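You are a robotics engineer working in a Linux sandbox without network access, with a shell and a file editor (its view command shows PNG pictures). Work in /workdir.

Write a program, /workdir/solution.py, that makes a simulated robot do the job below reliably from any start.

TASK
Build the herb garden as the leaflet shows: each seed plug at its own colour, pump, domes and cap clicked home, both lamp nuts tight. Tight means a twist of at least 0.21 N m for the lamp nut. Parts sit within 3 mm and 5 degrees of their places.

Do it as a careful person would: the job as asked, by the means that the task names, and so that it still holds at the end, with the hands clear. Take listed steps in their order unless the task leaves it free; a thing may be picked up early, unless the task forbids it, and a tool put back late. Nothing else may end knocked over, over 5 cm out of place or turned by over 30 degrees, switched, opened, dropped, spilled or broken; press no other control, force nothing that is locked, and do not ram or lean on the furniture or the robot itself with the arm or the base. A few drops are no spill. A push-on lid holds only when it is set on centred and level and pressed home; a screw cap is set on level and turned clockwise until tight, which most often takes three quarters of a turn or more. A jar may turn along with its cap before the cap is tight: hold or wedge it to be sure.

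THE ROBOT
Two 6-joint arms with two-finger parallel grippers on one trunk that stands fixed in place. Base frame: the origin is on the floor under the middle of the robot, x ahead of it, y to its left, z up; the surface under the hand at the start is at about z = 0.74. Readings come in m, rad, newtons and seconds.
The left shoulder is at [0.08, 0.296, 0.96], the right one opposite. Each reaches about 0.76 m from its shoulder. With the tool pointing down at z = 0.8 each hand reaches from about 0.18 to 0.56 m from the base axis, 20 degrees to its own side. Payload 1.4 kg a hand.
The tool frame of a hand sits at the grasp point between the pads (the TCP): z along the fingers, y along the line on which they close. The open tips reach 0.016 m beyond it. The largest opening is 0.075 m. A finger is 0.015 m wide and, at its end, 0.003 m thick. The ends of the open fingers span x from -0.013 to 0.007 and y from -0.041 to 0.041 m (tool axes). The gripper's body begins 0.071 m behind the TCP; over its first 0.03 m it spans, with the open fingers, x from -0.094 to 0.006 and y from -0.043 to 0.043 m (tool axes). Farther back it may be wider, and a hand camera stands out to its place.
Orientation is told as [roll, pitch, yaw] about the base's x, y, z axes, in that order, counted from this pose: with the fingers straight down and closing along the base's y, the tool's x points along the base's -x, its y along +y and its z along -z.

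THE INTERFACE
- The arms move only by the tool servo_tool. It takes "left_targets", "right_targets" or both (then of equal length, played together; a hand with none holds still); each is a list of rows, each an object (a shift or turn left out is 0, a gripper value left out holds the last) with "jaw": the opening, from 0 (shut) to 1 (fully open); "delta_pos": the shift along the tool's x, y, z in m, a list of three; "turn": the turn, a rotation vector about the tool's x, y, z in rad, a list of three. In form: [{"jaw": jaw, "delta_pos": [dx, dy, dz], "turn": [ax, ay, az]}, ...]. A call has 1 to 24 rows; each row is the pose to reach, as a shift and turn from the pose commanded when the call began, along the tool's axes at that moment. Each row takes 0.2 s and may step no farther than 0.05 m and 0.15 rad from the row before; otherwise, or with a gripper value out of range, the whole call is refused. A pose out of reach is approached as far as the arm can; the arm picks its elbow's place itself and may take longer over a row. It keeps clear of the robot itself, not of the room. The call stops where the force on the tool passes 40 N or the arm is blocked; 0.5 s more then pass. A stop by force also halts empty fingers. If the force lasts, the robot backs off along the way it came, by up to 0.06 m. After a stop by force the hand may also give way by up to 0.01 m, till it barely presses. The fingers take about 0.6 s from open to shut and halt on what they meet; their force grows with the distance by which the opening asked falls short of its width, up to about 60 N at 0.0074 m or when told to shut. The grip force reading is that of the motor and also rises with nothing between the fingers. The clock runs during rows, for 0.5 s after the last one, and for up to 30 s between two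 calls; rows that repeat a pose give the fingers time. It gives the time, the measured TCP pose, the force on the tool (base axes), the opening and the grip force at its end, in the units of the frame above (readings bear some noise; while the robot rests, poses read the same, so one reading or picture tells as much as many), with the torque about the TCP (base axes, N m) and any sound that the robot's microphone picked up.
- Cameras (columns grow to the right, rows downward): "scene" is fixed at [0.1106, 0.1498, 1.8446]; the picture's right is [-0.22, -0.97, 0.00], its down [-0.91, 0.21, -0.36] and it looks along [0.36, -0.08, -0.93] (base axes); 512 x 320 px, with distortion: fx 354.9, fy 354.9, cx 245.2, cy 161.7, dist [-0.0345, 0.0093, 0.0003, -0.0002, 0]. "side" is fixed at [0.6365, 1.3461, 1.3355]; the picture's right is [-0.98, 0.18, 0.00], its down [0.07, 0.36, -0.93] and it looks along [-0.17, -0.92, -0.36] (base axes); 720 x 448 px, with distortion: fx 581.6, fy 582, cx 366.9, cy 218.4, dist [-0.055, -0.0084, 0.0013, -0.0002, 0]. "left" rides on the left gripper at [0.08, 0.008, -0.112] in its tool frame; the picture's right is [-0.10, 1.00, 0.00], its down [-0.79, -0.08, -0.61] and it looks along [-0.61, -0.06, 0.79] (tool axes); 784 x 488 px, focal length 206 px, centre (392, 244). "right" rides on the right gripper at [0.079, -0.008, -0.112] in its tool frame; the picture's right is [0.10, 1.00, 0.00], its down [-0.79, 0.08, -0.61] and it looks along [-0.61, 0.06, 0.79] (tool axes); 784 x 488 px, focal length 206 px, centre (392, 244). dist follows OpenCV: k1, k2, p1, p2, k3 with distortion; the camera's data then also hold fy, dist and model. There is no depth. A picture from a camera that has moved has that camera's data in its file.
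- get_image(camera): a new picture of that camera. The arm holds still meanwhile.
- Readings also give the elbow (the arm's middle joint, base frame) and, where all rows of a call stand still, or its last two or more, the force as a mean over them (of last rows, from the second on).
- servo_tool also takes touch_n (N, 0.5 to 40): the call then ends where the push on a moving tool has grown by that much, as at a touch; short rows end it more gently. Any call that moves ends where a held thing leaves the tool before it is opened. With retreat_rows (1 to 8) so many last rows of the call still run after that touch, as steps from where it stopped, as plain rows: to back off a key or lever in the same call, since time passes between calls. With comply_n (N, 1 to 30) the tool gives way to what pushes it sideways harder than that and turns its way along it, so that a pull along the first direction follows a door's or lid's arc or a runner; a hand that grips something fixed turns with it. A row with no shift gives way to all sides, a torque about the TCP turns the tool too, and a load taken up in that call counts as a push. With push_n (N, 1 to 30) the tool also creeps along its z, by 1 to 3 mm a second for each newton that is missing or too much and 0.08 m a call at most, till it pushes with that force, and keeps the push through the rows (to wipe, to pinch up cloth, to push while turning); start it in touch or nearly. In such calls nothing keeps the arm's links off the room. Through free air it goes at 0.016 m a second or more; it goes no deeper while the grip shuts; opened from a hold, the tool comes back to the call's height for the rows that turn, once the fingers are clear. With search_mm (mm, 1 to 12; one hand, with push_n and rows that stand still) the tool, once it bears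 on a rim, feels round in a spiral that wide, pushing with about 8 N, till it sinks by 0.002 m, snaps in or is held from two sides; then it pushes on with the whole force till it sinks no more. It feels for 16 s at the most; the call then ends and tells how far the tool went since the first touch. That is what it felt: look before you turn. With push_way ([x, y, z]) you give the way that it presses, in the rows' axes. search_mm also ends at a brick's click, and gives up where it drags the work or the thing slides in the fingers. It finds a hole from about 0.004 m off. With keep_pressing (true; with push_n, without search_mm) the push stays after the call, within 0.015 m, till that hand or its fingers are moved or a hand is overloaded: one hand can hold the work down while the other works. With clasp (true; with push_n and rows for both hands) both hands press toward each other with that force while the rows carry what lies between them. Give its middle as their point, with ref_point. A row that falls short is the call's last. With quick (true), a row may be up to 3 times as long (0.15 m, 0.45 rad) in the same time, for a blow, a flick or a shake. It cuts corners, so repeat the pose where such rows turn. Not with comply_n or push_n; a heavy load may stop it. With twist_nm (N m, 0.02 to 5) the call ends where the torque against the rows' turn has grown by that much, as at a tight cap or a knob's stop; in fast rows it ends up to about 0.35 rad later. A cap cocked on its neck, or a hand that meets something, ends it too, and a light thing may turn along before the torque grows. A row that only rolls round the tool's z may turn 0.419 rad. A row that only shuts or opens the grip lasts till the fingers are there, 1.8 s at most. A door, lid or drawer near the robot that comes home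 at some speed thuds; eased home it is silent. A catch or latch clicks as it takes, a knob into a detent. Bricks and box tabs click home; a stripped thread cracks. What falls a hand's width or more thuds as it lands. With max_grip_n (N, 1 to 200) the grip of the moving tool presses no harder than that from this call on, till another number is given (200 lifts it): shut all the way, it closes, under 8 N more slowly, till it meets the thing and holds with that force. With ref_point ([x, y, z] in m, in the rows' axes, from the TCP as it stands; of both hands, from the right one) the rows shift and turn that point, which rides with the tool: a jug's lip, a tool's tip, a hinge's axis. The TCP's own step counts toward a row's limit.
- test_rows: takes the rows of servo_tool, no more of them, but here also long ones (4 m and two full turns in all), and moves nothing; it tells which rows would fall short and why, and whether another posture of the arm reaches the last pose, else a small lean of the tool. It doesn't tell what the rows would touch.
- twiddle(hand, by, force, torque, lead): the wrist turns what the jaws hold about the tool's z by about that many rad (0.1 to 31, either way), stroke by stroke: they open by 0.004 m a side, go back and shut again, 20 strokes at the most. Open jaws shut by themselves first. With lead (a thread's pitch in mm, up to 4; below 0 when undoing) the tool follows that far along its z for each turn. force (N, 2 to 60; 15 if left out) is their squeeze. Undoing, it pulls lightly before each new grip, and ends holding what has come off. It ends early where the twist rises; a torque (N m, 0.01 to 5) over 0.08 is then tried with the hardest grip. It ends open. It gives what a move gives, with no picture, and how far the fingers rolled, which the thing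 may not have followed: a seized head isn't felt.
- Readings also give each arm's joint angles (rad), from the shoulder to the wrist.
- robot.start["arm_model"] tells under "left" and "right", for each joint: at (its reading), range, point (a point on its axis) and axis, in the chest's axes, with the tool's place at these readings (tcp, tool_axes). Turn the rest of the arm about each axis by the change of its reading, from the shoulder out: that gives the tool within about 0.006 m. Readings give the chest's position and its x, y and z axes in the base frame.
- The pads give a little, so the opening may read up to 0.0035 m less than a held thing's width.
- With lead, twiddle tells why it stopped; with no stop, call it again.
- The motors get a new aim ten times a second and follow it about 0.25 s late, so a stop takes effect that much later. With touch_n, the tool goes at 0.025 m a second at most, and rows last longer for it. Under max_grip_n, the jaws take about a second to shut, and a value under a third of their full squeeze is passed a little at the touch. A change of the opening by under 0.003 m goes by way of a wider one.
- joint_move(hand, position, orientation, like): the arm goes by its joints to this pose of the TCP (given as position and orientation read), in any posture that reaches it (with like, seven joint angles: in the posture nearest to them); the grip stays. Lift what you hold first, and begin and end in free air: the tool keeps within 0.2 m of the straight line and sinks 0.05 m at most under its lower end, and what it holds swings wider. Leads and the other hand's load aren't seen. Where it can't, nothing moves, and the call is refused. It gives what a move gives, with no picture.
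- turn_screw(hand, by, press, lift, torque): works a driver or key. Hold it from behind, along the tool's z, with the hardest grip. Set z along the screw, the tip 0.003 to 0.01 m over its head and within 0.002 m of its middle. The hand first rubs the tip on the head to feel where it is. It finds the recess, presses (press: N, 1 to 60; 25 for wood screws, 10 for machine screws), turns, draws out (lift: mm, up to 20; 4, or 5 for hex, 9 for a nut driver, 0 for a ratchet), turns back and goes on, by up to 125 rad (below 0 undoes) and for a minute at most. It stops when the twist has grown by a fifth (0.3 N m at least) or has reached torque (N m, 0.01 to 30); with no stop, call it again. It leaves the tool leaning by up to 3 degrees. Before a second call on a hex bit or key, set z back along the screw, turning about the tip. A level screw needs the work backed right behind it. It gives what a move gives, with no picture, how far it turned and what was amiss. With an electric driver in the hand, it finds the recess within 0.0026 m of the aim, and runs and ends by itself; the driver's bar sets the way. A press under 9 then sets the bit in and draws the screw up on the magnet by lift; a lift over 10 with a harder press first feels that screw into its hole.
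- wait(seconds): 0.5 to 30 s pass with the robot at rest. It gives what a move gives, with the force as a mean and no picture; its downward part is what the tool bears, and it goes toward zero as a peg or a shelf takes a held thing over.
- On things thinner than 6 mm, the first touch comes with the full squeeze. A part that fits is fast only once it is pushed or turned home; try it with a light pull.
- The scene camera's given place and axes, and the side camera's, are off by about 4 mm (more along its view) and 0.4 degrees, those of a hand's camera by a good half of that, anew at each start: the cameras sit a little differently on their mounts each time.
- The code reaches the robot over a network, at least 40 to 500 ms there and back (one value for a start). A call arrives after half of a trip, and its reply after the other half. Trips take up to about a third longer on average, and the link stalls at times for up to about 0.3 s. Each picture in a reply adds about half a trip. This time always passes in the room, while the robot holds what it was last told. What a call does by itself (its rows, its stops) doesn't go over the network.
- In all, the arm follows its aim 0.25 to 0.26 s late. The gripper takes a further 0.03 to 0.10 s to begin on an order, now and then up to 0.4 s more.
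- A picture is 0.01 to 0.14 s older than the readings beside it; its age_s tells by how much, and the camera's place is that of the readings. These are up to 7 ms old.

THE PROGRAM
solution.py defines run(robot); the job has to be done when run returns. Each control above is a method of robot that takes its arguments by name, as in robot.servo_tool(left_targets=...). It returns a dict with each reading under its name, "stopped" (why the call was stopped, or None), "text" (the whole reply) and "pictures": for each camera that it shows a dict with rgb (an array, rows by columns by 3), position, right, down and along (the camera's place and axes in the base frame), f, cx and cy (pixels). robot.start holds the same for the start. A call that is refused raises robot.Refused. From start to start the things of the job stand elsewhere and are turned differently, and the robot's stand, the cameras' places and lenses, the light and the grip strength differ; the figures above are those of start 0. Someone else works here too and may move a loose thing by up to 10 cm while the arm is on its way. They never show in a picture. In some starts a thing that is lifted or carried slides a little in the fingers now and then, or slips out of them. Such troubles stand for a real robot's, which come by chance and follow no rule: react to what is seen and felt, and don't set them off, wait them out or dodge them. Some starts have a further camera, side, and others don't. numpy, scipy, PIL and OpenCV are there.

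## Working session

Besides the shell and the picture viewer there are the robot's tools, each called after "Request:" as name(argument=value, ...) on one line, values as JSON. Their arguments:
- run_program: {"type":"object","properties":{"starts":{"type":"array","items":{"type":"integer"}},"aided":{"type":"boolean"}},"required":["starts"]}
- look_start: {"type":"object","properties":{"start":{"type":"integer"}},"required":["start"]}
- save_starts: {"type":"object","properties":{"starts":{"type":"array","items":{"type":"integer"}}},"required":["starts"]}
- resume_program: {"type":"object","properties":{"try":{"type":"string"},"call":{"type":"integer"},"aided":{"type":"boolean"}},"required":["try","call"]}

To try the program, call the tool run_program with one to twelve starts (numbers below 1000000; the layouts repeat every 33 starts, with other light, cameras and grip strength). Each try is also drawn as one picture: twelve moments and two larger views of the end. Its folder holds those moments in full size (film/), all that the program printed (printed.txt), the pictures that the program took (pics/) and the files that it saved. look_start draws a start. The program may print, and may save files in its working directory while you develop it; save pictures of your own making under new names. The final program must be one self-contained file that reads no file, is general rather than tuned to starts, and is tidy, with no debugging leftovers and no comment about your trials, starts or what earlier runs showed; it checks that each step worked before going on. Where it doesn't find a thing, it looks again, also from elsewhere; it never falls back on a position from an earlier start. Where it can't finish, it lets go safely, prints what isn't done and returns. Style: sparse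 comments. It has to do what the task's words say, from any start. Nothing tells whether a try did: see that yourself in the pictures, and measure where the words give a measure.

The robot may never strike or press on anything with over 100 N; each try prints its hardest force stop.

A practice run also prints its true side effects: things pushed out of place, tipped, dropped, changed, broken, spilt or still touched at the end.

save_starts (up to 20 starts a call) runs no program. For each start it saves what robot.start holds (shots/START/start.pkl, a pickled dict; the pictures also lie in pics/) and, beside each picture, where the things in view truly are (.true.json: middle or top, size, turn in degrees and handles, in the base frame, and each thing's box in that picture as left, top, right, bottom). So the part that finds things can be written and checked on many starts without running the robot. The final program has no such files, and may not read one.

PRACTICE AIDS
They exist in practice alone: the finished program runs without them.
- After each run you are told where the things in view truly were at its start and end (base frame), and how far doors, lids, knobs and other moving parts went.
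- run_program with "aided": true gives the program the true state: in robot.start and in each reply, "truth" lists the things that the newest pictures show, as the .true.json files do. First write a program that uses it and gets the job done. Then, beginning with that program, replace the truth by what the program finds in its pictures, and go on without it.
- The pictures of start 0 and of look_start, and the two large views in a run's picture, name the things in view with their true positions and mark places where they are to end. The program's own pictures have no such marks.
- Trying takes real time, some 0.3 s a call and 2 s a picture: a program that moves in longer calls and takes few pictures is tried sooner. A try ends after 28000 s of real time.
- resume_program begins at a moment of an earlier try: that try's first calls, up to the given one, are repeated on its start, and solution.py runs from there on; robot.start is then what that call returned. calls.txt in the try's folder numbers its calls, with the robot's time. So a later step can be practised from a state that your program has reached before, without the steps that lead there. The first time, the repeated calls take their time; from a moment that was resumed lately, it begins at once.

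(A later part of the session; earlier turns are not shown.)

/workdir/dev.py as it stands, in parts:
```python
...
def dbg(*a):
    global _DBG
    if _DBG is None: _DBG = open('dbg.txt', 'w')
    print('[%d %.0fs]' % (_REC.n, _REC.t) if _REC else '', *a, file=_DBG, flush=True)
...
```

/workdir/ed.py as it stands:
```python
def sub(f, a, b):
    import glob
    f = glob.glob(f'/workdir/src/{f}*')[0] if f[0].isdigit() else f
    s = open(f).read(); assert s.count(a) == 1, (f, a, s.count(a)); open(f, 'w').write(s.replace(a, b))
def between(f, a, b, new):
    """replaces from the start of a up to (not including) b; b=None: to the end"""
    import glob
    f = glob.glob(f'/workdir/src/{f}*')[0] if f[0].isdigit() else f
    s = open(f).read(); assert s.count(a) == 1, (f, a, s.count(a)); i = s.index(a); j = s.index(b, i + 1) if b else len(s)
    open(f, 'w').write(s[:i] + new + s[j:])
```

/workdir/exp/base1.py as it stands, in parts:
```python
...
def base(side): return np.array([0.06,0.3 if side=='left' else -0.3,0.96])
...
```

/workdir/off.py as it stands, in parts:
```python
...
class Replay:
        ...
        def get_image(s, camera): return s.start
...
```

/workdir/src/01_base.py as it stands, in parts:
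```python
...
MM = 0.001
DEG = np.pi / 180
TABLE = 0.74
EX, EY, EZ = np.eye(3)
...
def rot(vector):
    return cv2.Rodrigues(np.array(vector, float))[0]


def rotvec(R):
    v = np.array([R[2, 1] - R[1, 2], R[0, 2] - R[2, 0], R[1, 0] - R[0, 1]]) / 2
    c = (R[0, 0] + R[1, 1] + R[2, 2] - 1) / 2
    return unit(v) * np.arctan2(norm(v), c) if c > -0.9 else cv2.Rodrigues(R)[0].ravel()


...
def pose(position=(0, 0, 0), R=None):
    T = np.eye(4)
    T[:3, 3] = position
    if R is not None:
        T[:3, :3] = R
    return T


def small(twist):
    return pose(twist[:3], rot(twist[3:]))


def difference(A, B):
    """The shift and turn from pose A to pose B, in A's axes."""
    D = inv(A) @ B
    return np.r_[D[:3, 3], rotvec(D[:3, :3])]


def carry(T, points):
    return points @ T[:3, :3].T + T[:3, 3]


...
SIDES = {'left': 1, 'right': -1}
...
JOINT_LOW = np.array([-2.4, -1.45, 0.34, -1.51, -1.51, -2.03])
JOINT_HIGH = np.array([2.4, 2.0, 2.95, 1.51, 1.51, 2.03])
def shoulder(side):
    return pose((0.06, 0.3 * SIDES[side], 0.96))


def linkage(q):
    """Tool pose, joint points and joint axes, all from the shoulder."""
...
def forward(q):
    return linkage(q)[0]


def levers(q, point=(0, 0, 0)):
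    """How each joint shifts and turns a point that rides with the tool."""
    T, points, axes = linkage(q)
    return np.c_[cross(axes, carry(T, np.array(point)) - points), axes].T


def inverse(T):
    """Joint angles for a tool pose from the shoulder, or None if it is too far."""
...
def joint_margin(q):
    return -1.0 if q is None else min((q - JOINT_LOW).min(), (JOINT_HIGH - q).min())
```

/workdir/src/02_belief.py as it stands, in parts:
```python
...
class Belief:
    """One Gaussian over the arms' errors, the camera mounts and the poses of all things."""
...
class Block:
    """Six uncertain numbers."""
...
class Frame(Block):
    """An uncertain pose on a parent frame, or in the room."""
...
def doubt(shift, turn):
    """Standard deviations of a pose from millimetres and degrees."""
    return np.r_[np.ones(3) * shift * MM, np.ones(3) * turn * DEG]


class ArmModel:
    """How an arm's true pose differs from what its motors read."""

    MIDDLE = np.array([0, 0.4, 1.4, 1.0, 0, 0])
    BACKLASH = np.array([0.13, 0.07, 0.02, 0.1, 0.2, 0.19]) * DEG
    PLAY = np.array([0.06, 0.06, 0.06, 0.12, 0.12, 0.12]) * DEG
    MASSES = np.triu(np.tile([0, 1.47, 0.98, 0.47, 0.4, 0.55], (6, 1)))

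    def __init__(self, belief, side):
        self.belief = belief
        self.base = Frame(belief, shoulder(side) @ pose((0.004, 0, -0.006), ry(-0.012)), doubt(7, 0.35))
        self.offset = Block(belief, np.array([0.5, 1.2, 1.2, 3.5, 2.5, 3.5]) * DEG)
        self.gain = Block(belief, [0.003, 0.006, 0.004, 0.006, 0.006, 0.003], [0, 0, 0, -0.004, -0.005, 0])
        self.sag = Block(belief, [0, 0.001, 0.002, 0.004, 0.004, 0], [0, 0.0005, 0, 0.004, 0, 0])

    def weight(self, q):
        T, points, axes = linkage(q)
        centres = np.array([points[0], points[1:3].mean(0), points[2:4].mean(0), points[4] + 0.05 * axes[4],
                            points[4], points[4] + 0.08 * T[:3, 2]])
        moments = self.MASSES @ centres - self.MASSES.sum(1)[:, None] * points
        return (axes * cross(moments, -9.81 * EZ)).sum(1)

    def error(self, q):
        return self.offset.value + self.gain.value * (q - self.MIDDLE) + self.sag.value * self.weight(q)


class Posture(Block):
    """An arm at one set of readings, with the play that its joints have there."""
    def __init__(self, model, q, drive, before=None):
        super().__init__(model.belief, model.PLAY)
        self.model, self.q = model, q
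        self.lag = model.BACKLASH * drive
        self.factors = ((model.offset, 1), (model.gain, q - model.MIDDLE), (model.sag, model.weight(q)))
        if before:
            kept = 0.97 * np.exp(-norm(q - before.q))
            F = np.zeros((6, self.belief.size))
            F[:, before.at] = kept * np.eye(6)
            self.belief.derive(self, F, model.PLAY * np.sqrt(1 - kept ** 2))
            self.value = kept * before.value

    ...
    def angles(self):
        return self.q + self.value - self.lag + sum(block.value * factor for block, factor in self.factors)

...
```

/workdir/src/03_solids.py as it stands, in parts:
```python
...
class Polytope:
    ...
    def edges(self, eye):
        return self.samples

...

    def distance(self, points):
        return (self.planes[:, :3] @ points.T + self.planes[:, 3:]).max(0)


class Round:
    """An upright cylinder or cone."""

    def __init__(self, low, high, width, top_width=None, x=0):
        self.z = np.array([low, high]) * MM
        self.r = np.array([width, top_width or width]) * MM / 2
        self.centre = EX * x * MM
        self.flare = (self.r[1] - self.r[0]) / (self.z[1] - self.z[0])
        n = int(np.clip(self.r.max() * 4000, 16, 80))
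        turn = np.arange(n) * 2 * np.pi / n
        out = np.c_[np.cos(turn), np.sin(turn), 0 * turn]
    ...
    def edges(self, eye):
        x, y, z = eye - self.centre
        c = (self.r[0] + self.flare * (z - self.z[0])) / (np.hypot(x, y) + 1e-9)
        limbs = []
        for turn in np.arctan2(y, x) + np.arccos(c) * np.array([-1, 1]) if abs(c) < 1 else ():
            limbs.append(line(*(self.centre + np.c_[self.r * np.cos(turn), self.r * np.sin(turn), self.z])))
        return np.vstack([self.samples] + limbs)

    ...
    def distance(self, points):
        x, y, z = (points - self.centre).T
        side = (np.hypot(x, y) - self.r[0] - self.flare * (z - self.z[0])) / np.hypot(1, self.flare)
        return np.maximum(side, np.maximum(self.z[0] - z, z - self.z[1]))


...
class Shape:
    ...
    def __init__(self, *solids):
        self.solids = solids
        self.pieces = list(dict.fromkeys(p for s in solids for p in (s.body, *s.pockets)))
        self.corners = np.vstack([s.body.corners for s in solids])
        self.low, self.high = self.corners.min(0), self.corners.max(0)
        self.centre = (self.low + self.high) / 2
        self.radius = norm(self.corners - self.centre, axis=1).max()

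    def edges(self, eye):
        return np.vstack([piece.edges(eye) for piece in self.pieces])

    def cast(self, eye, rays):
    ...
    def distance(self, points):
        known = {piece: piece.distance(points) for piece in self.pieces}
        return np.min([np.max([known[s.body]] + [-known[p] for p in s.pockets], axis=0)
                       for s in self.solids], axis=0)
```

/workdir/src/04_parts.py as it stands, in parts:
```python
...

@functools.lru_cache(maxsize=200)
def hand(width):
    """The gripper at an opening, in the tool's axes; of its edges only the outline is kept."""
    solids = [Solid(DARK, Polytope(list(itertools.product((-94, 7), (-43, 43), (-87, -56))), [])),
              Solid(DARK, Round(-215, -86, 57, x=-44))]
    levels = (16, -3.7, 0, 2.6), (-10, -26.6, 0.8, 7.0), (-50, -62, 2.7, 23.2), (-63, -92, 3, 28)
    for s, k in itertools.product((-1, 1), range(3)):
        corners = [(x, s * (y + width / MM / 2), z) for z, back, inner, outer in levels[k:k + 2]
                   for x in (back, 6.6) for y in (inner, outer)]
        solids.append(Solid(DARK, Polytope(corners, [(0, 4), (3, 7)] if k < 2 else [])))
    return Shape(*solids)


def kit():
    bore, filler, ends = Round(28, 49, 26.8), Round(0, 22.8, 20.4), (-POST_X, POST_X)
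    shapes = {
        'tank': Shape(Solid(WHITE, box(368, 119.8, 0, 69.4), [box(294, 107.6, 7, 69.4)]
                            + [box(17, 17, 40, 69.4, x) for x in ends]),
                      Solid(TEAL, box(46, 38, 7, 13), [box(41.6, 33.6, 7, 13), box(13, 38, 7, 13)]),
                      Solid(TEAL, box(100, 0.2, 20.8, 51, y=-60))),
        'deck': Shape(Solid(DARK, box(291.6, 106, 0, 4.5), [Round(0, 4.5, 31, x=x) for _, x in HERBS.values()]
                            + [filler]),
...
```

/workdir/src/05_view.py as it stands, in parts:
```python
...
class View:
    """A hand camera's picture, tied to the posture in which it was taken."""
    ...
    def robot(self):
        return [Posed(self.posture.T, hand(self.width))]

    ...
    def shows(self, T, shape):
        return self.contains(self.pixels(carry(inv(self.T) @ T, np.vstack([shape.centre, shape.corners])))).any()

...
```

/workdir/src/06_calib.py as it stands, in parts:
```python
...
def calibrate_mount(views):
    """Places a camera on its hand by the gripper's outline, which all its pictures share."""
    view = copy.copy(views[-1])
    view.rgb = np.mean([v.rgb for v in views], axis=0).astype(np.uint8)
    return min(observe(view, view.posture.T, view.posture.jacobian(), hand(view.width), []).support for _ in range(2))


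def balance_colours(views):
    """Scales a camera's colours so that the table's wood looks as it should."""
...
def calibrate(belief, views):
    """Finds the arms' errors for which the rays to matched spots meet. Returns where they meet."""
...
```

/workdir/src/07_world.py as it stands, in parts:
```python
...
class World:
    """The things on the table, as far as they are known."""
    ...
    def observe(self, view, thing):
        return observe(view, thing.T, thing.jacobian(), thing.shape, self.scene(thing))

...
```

```bash
cd /workdir
python - <<'EOF'
from ed import *
sub('02',"    BACKLASH = np.array([0.13, 0.07, 0.02, 0.1, 0.2, 0.19]) * DEG\n","")
sub('02',"""
    def weight(self, q):""","""        self.backlash = Block(belief, 0.0007, np.array([3.0, 1.0, 0.2, 0.8, 2.2, 1.4]) / 1000)

    def weight(self, q):""")
between('02',"        self.lag = model","        if before:","""        self.factors = ((model.offset, 1), (model.gain, q - model.MIDDLE), (model.sag, model.weight(q)),
                        (model.backlash, -drive))
""")
sub('02',"kept = 0.97 *","kept = 0.8 *")
sub('02',"self.q + self.value - self.lag +","self.q + self.value +")
# pockets are open at the top for distances
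sub('03',"""    def distance(self, points):
        return (self.planes[:, :3] @ points.T + self.planes[:, 3:]).max(0)""","""    def distance(self, points, topless=False):
        planes = self.planes[self.planes[:, 2] < 0.99] if topless else self.planes
        return (planes[:, :3] @ points.T + planes[:, 3:]).max(0)""")
sub('03',"""    def distance(self, points):
        x, y, z""","""    def distance(self, points, topless=False):
        x, y, z""")
sub('03',"np.maximum(self.z[0] - z, z - self.z[1]))","self.z[0] - z if topless else np.maximum(self.z[0] - z, z - self.z[1]))")
sub('03',"""        known = {piece: piece.distance(points) for piece in self.pieces}
        return np.min([np.max([known[s.body]] + [-known[p] for p in s.pockets], axis=0)
""","""        return np.min([np.max([s.body.distance(points)] + [-p.distance(points, True) for p in s.pockets], axis=0)
""")
sub('03',"""        self.radius = norm(self.corners - self.centre, axis=1).max()
""","""        self.radius = norm(self.corners - self.centre, axis=1).max()

    @functools.cached_property
    def points(self):
        """Points about 6 mm apart on its edges."""
        points = np.vstack([self.corners] + [s.body.edges(EX)[:, :3] for s in self.solids])
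        return points[np.unique((points / (6 * MM)).round(), axis=0, return_index=True)[1]]
""")
sub('04',"""    levels = (16, -3.7, 0, 2.6), (-10, -26.6, 0.8, 7.0), (-50, -62, 2.7, 23.2), (-63, -92, 3, 28)
""","")
sub('04',"in levels[k:k + 2]","in FINGER[k:k + 2]")
sub('04',"""

@functools.lru_cache(maxsize=200)
def hand""","""# A finger in sections: z, x of its back edge, and y of its inner and outer face.
FINGER = np.array([(16, -3.7, 0, 2.6), (-10, -26.6, 0.8, 7.0), (-50, -62, 2.7, 23.2), (-63, -92, 3, 28)])
OPEN = 0.075


@functools.lru_cache(maxsize=200)
def hand""")
sub('04',"def kit():",'''@functools.lru_cache(maxsize=200)
def hand_balls(width):
    """Centres and radii of balls that cover the fingers, the gripper's body and its camera."""
    balls = [(80, 0, -116, 26)] + [(x, 0, -119, 14) for x in (10, 30, 50)] + [(-44, 0, z, 40) for z in (-120, -155, -190)]
    balls += [(x, y, z, 6) for x in np.linspace(-91, 4, 7) for y in np.linspace(-40, 40, 6) for z in (-60, -84)]
    for z in (16, 11, 5, -2, -10, -19, -29, -40, -52):
        back, inner, outer = (np.interp(z, FINGER[::-1, 0], FINGER[::-1, k]) for k in (1, 2, 3))
        balls += [(x, s * (y + width / MM / 2), z, 0) for x in np.linspace(back, 6.6, 3 if z > 0 else 5)
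                  for y in (inner, outer) for s in (-1, 1)]
    return np.array(balls) * MM


def kit():''')
EOF
cat > src/08_arm.py <<'EOF'
# ---------------------------------------------------------------- arms

class Mishap(Exception):
    """A step did not go as it should."""


class Arm:
    """One arm: what it was told, what it reads and where its hand truly is."""

    FRICTION = np.array([8.5, 18, 12.5, 12.5, 13.5, 12.5]) / 1000
    STIFFNESS = np.array([80, 80, 80, 10, 10, 10])

    def __init__(self, robot, belief, side):
        self.side, self.sign = side, SIDES[side]
        self.model = ArmModel(belief, side)
        self.posture = self.held = None
        self.balance = np.ones(3, np.float32)
        self.aim = self.angles(robot.start)
        self.read(robot.start)
        picture = robot.get_image(camera=side)['pictures'][side]
        lens = pose(picture['position'], rot(rotvec(np.c_[picture['right'], picture['down'], picture['along']])))
        self.camera = Frame(belief, inv(shoulder(side) @ forward(self.aim)) @ lens, doubt((1.6, 2, 3), 0.22), self)

    def mirrored(self, q):
        """The left arm's joint angles, turned into this arm's."""
        return np.array(q) * (self.sign, 1, 1, 1, self.sign, self.sign)

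    def angles(self, reply):
        """The joint readings, made finer by the tool's position, which is told with more digits."""
        q = reply[self.side + '_joint angles']
        q = self.mirrored([-q[0], q[1], q[3], q[4], q[5] - np.pi / 2, q[6]])
        miss = reply[self.side + '_position'] - (shoulder(self.side) @ forward(q))[:3, 3]
        return q + 0.3 * np.linalg.pinv(levers(q)[:3]) @ miss

    def read(self, reply):
        q = self.angles(reply)
        self.width = reply[self.side + '_width']
        if not self.posture or (q != self.posture.q).any():
            drive = np.clip((self.aim - q) / (0.5 * self.FRICTION), -1, 1)
            drive[4] = np.clip(drive[4] - self.model.weight(q)[4] / 0.06, -1, 1)
            self.posture = Posture(self.model, q, drive, self.posture)
            self.q = q - self.model.backlash.value * drive

    @property
    def T(self):
        return self.posture.T

    def jacobian(self):
        return self.posture.jacobian()

    def predict(self, q):
        return self.model.base.T @ forward(q + self.model.error(q) + self.posture.value)

    def reach(self, T, margin=0.07):
        """Rough joint angles for a pose of the hand, or None."""
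        true = inverse(inv(self.model.base.T) @ T)
        if true is not None and joint_margin(true - self.model.offset.value) >= margin:
            return true - self.model.offset.value
        return None

    def solve(self, T):
        q = self.reach(T, 0)
        if q is None:
            raise Mishap('a pose is out of reach')
        return q + self.model.offset.value - self.model.error(q) - self.posture.value

    def line(self, T, step=0.012, turn=0.08):
        """Joint angles along the straight way to a pose."""
        start = self.T
        twist = difference(start, T)
        count = int(max(norm(twist[:3]) / step, norm(twist[3:]) / turn)) + 1
        return [self.solve(start @ small(twist * (k + 1) / count)) for k in range(count)]

    def lead(self, way):
        """Aims that run ahead of a way by as much as friction holds each joint back."""
        strain, aims = (self.aim - self.q) / self.FRICTION, []
        for before, q in zip([self.q] + way, way):
            strain = np.clip(0.4 * np.clip(strain, -1, 1) + (q - before) / 0.002, -1, 1)
            aims.append(q + strain * self.FRICTION)
        return aims

    def pushing(self, q, force, point):
        """The aim at which the arm, held at q, pushes down through a point of the room."""
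        give = -force * levers(q + self.model.offset.value, carry(inv(self.predict(q)), point))[2] / self.STIFFNESS
        return q + give + np.clip(give, -self.FRICTION, self.FRICTION) * (0, 1, 1, 0, 0, 0)


def rows_needed(start, end, shift, turn):
    for count in itertools.count(max(1, int(np.abs(end - start).max() / turn / 2))):
        poses = [forward(q) for q in np.linspace(start, end, count + 1)]
        steps = np.array([difference(a, b) for a, b in zip(poses, poses[1:])])
        if norm(steps[:, :3], axis=1).max() <= shift and norm(steps[:, 3:], axis=1).max() <= turn:
            return count


def sweep(*corners):
    """Joint angles from the first corner through the others, a row apart."""
    return [q for a, b in zip(corners, corners[1:]) for q in np.linspace(a, b, rows_needed(a, b, 0.035, 0.12) + 1)[1:]]


class Body:
    """Both arms and the calls that drive them."""

    def __init__(self, robot):
        self.robot = robot
        self.belief = Belief()
        self.arms = self.left, self.right = [Arm(robot, self.belief, side) for side in SIDES]

    def play(self, ways, width=None, **options):
        """Sends the arms through their aims, side by side, and returns the last reply."""
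        jaw = {} if width is None else {'jaw': float(np.clip(width / OPEN, 0, 1))}
        rows = [np.array([arm.aim for arm in ways])]
        for k in range(max(map(len, ways.values()))):
            aims = np.clip([way[min(k, len(way) - 1)] for way in ways.values()], JOINT_LOW - 0.03, JOINT_HIGH + 0.03)
            count = max(rows_needed(a, b, 0.049, 0.148) for a, b in zip(rows[-1], aims))
            rows.extend(np.linspace(rows[-1], aims, count + 1)[1:])
        for first in range(1, len(rows), 24):
            part = dict(zip(ways, np.swapaxes(rows[first:first + 24], 0, 1)))
            for arm, aims in part.items():
                steps = [difference(forward(arm.aim), forward(q)).round(7).tolist() for q in aims]
                options[arm.side + '_targets'] = [dict(delta_pos=step[:3], turn=step[3:], **jaw) for step in steps]
            reply = self.robot.servo_tool(**options)
            for arm, aims in part.items():
                arm.aim = arm.angles(reply) if reply['stopped'] else aims[-1]
            for arm in self.arms:
                arm.read(reply)
            dbg_reply(reply)
            if reply['stopped']:
                break
        return reply

    def picture(self, arm):
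        return View(arm, self.robot.get_image(camera=arm.side)['pictures'][arm.side])
EOF
cat > src/09_motion.py <<'EOF'
# ---------------------------------------------------------------- moving and looking

HOME = (0.45, 0.0, 1.35, 1.45, 0, 0)
SURVEY = [(0.0, 0.12, 1.27, 1.48, 0.0, 0.0), (0.68, 0.47, 1.07, 1.46, -0.28, -0.9), (0.4, 0.7, 0.72, 1.36, -0.12, -0.9),
          (-0.15, 0.7, 0.72, 1.36, -0.22, 0.41), (-0.71, 0.72, 0.73, 1.21, 0.25, -0.4),
          (-0.61, 0.41, 1.23, 1.4, 0.1, 0.9), (0.06, 0.16, 1.54, 1.06, 0.0, 0.0)]
UP = np.array([0, -1, 0, 1, 0, 0])
ROOMY = 0.03


def clearance(balls, things, floor=TABLE):
    """The least gap between each set of balls and the things or the table."""
    points, radii = balls[..., :3].reshape(-1, 3), balls[..., 3].ravel()
    bottoms = points[:, 2] - radii
    gaps = np.minimum(bottoms - floor, ROOMY)
    for thing in things:
        T, shape = thing.T, thing.shape
        corners = carry(T, shape.corners)
        low, high = corners.min(0), corners.max(0)
        near = np.flatnonzero(bottoms < high[2] + ROOMY)
        for k in (1, 0):
            near = near[np.abs(points[near, k] - (low[k] + high[k]) / 2) < (high[k] - low[k]) / 2 + radii[near] + ROOMY]
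        if len(near):
            gaps[near] = np.minimum(gaps[near], shape.distance(carry(inv(T), points[near])) - radii[near])
    return gaps.reshape(balls.shape[:-1]).min(-1)


def arm_balls(arm, q, width):
    T, points, _ = linkage(q + arm.model.offset.value)
    balls = hand_balls(round(width, 3))
    centres = np.vstack([carry(T, balls[:, :3]), np.linspace(points[3], points[2], 7)])
    return np.c_[carry(arm.model.base.T, centres), np.r_[balls[:, 3], 0.05, [0.04] * 6]]


def shape_balls(T, shape):
    return np.c_[carry(T, shape.points), np.zeros(len(shape.points))]


class Mover(Body):
    """Moves the arms clear of the things and keeps track of these."""

    def tour(self):
        views = []
        for stops in zip(SURVEY, SURVEY[:1] + SURVEY[-2:0:-1] + SURVEY[-1:]):
            goals = {arm: arm.mirrored(q) for arm, q in zip(self.arms, stops)}
            self.play({arm: sweep(arm.aim, q) + [q] for arm, q in goals.items()})
            views.extend(self.picture(arm) for arm in self.arms)
        return views

    def survey(self):
        views = self.tour()
        for arm in self.arms:
            own = [view for view in views if view.arm is arm]
            balance_colours(own)
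            calibrate_mount(own)
        spots = calibrate(self.belief, views)
        self.world = World(self.belief, views)
        self.world.survey(views, spots)

    def obstacles(self, *without):
        return [thing for thing in self.world.things if thing not in without]

    def gaps(self, arm, way, width):
        balls = np.array([arm_balls(arm, q, width) for q in way])
        if arm.held:
            load = [shape_balls(arm.predict(q) @ arm.held.local, arm.held.shape) for q in way]
            balls = np.concatenate([balls, load], axis=1)
        travel = np.r_[0, np.cumsum(norm(np.diff(balls[..., :3], axis=0), axis=2).mean(1))]
        return clearance(balls, self.obstacles(arm.held)), travel

    def route(self, arm, goal, width):
        """The lowest way to a posture that keeps clear of everything."""
        tried = []
        for rises in sorted(itertools.product((0, 0.1, 0.22, 0.38, 0.6), repeat=2), key=sum):
            tops = np.clip([arm.q + rises[0] * UP, goal + rises[1] * UP], JOINT_LOW, JOINT_HIGH)
            way = sweep(arm.q, *tops[np.array(rises) > 0], goal)
            fine = [arm.q] + [q for a, b in zip([arm.q] + way, way) for q in ((a + b) / 2, b)]
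            gaps, travel = self.gaps(arm, fine, max(width, arm.width))
            needed = np.minimum(gaps[0] + 0.25 * travel, gaps[-1] + 0.25 * (travel[-1] - travel)) - MM
            tried.append(((gaps - np.minimum(needed, 0.025)).min(), way))
            if tried[-1][0] >= 0:
                return way
        slack, way = max(tried, key=lambda entry: entry[0])
        dbg('tight route', slack)
        if slack < -0.015:
            raise Mishap('there is no free way for the arm')
        return way

    def follow(self, ways, width=None, **options):
        aims = {arm: arm.lead(way) for arm, way in ways.items()}
        if self.play({arm: way + way[-1:] for arm, way in aims.items()}, width, **options)['stopped']:
            raise Mishap('a move was stopped')

    def go(self, goals, width=None):
        """Moves arms to postures; an arm with no goal gets out of the way first."""
        for arm in self.arms:
            if arm not in goals and np.abs(arm.q - arm.mirrored(HOME)).max() > 0.1:
                self.follow({arm: self.route(arm, arm.mirrored(HOME), arm.width)})
        self.follow({arm: self.route(arm, q, width or 0) for arm, q in goals.items()}, width)

    def glide(self, goals, step=0.012, **options):
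        """Moves hands straight to poses."""
        self.follow({arm: arm.line(T, step) for arm, T in goals.items()}, **options)

    def jaws(self, arms, width, rows=2, **options):
        """Opens or shuts grippers on slack arms."""
        self.play({arm: [arm.q] * rows for arm in arms}, width, **options)

    def trim(self, goals, points, turning):
        """Takes out small level errors at a point of each hand with the wrist, which sticks least."""
        ways = {}
        for arm, T in goals.items():
            now, point, count = arm.T, carry(inv(arm.T), points[arm]), 2 + turning
            miss = np.r_[(carry(T, point) - carry(now, point))[:2], rotvec(T[:3, :3] @ now[:3, :3].T)[2]]
            step = np.zeros(6)
            step[3:3 + count] = np.linalg.solve(levers(arm.posture.angles, point)[[0, 1, 5][:count], 3:3 + count],
                                                miss[:count])
            way = np.sign(step) * (np.abs(step) > 0.0015)
            run_up, aim = arm.q - way * (arm.FRICTION + 0.012), arm.q + step + way * arm.FRICTION
            ways[arm] = [run_up, run_up, aim - 0.01 * way, aim, aim]
            dbg_trim(arm, step)
        if self.play(ways)['stopped']:
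            raise Mishap('a move was stopped')

    def look(self, arm, *things):
        """Takes a picture and corrects the belief by it. Tells how well each given thing showed."""
        view, world = self.picture(arm), self.world
        eye = view.T[:3, 3]
        marks = [t for t in self.obstacles(*things) if t.kind != 'leaflet' and view.shows(t.T, t.shape)]
        for mark in sorted(marks, key=lambda t: norm(t.middle - eye) - t.shape.radius)[:4]:
            world.observe(view, mark)
        matches = [world.observe(view, thing) for thing in things]
        dbg_view(self, view, things, matches)
        return matches
EOF
```

```text
  File "<stdin>", line 26
    ""","""        self.radius = norm(self.corners - self.centre, axis=1).max()
        ^^^^^^^^^^^^^^^^^^^^^^^^^^^^^^^^^^^^^^^^^^^^^^^^^^^^^^^^^^^^^^^^^^^^^^^
SyntaxError: invalid syntax. Perhaps you forgot a comma?
```

```bash
cd /workdir && python - <<'EOF'
from ed import *
sub('02',"    BACKLASH = np.array([0.13, 0.07, 0.02, 0.1, 0.2, 0.19]) * DEG\n","")
sub('02',"\n    def weight(self, q):","        self.backlash = Block(belief, 0.0007, np.array([3.0, 1.0, 0.2, 0.8, 2.2, 1.4]) / 1000)\n\n    def weight(self, q):")
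between('02',"        self.lag = model","        if before:",'''        self.factors = ((model.offset, 1), (model.gain, q - model.MIDDLE), (model.sag, model.weight(q)),
                        (model.backlash, -drive))
''')
sub('02',"kept = 0.97 *","kept = 0.8 *")
sub('02',"self.q + self.value - self.lag +","self.q + self.value +")
between('03',"    def distance(self, points):\n        return (self.planes","\n\nclass Round",'''    def distance(self, points, topless=False):
        planes = self.planes[self.planes[:, 2] < 0.99] if topless else self.planes
        return (planes[:, :3] @ points.T + planes[:, 3:]).max(0)
''')
sub('03',"    def distance(self, points):\n        x, y, z","    def distance(self, points, topless=False):\n        x, y, z")
sub('03',"np.maximum(self.z[0] - z, z - self.z[1]))","self.z[0] - z if topless else np.maximum(self.z[0] - z, z - self.z[1]))")
between('03',"        known = {piece","                       for s in",'''        return np.min([np.max([s.body.distance(points)] + [-p.distance(points, True) for p in s.pockets], axis=0)
''')
sub('03',"self.centre, axis=1).max()\n",'''self.centre, axis=1).max()

    @functools.cached_property
    def points(self):
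        """Points about 6 mm apart on its edges."""
        points = np.vstack([self.corners] + [s.body.edges(EX)[:, :3] for s in self.solids])
        return points[np.unique((points / (6 * MM)).round(), axis=0, return_index=True)[1]]
''')
between('04',"    levels = (16","    for s, k in","")
sub('04',"in levels[k:k + 2]","in FINGER[k:k + 2]")
sub('04',"\n\n@functools.lru_cache(maxsize=200)\ndef hand",'''# A finger in sections: z, x of its back edge, and y of its inner and outer face.
FINGER = np.array([(16, -3.7, 0, 2.6), (-10, -26.6, 0.8, 7.0), (-50, -62, 2.7, 23.2), (-63, -92, 3, 28)])
OPEN = 0.075


@functools.lru_cache(maxsize=200)
def hand''')
sub('04',"def kit():",'''@functools.lru_cache(maxsize=200)
def hand_balls(width):
    """Centres and radii of balls that cover the fingers, the gripper's body and its camera."""
    balls = [(80, 0, -116, 26)] + [(x, 0, -119, 14) for x in (10, 30, 50)]
    balls += [(-44, 0, z, 40) for z in (-120, -155, -190)]
    balls += [(x, y, z, 6) for x in np.linspace(-91, 4, 7) for y in np.linspace(-40, 40, 6) for z in (-60, -84)]
    for z in (16, 11, 5, -2, -10, -19, -29, -40, -52):
        back, inner, outer = (np.interp(z, FINGER[::-1, 0], FINGER[::-1, k]) for k in (1, 2, 3))
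        balls += [(x, s * (y + width / MM / 2), z, 0) for x in np.linspace(back, 6.6, 3 if z > 0 else 5)
                  for y in (inner, outer) for s in (-1, 1)]
    return np.array(balls) * MM


def kit():''')
EOF
rm cache/*; ls /workdir/v | head -30; ls /workdir
```

```text
a.png
b.png
build.py
cache
dev.py
devpickle.py
ed.py
exp
geo.py
mont.py
off.py
pics
runs
shots
solution.py
src
start0
tr.py
v
```

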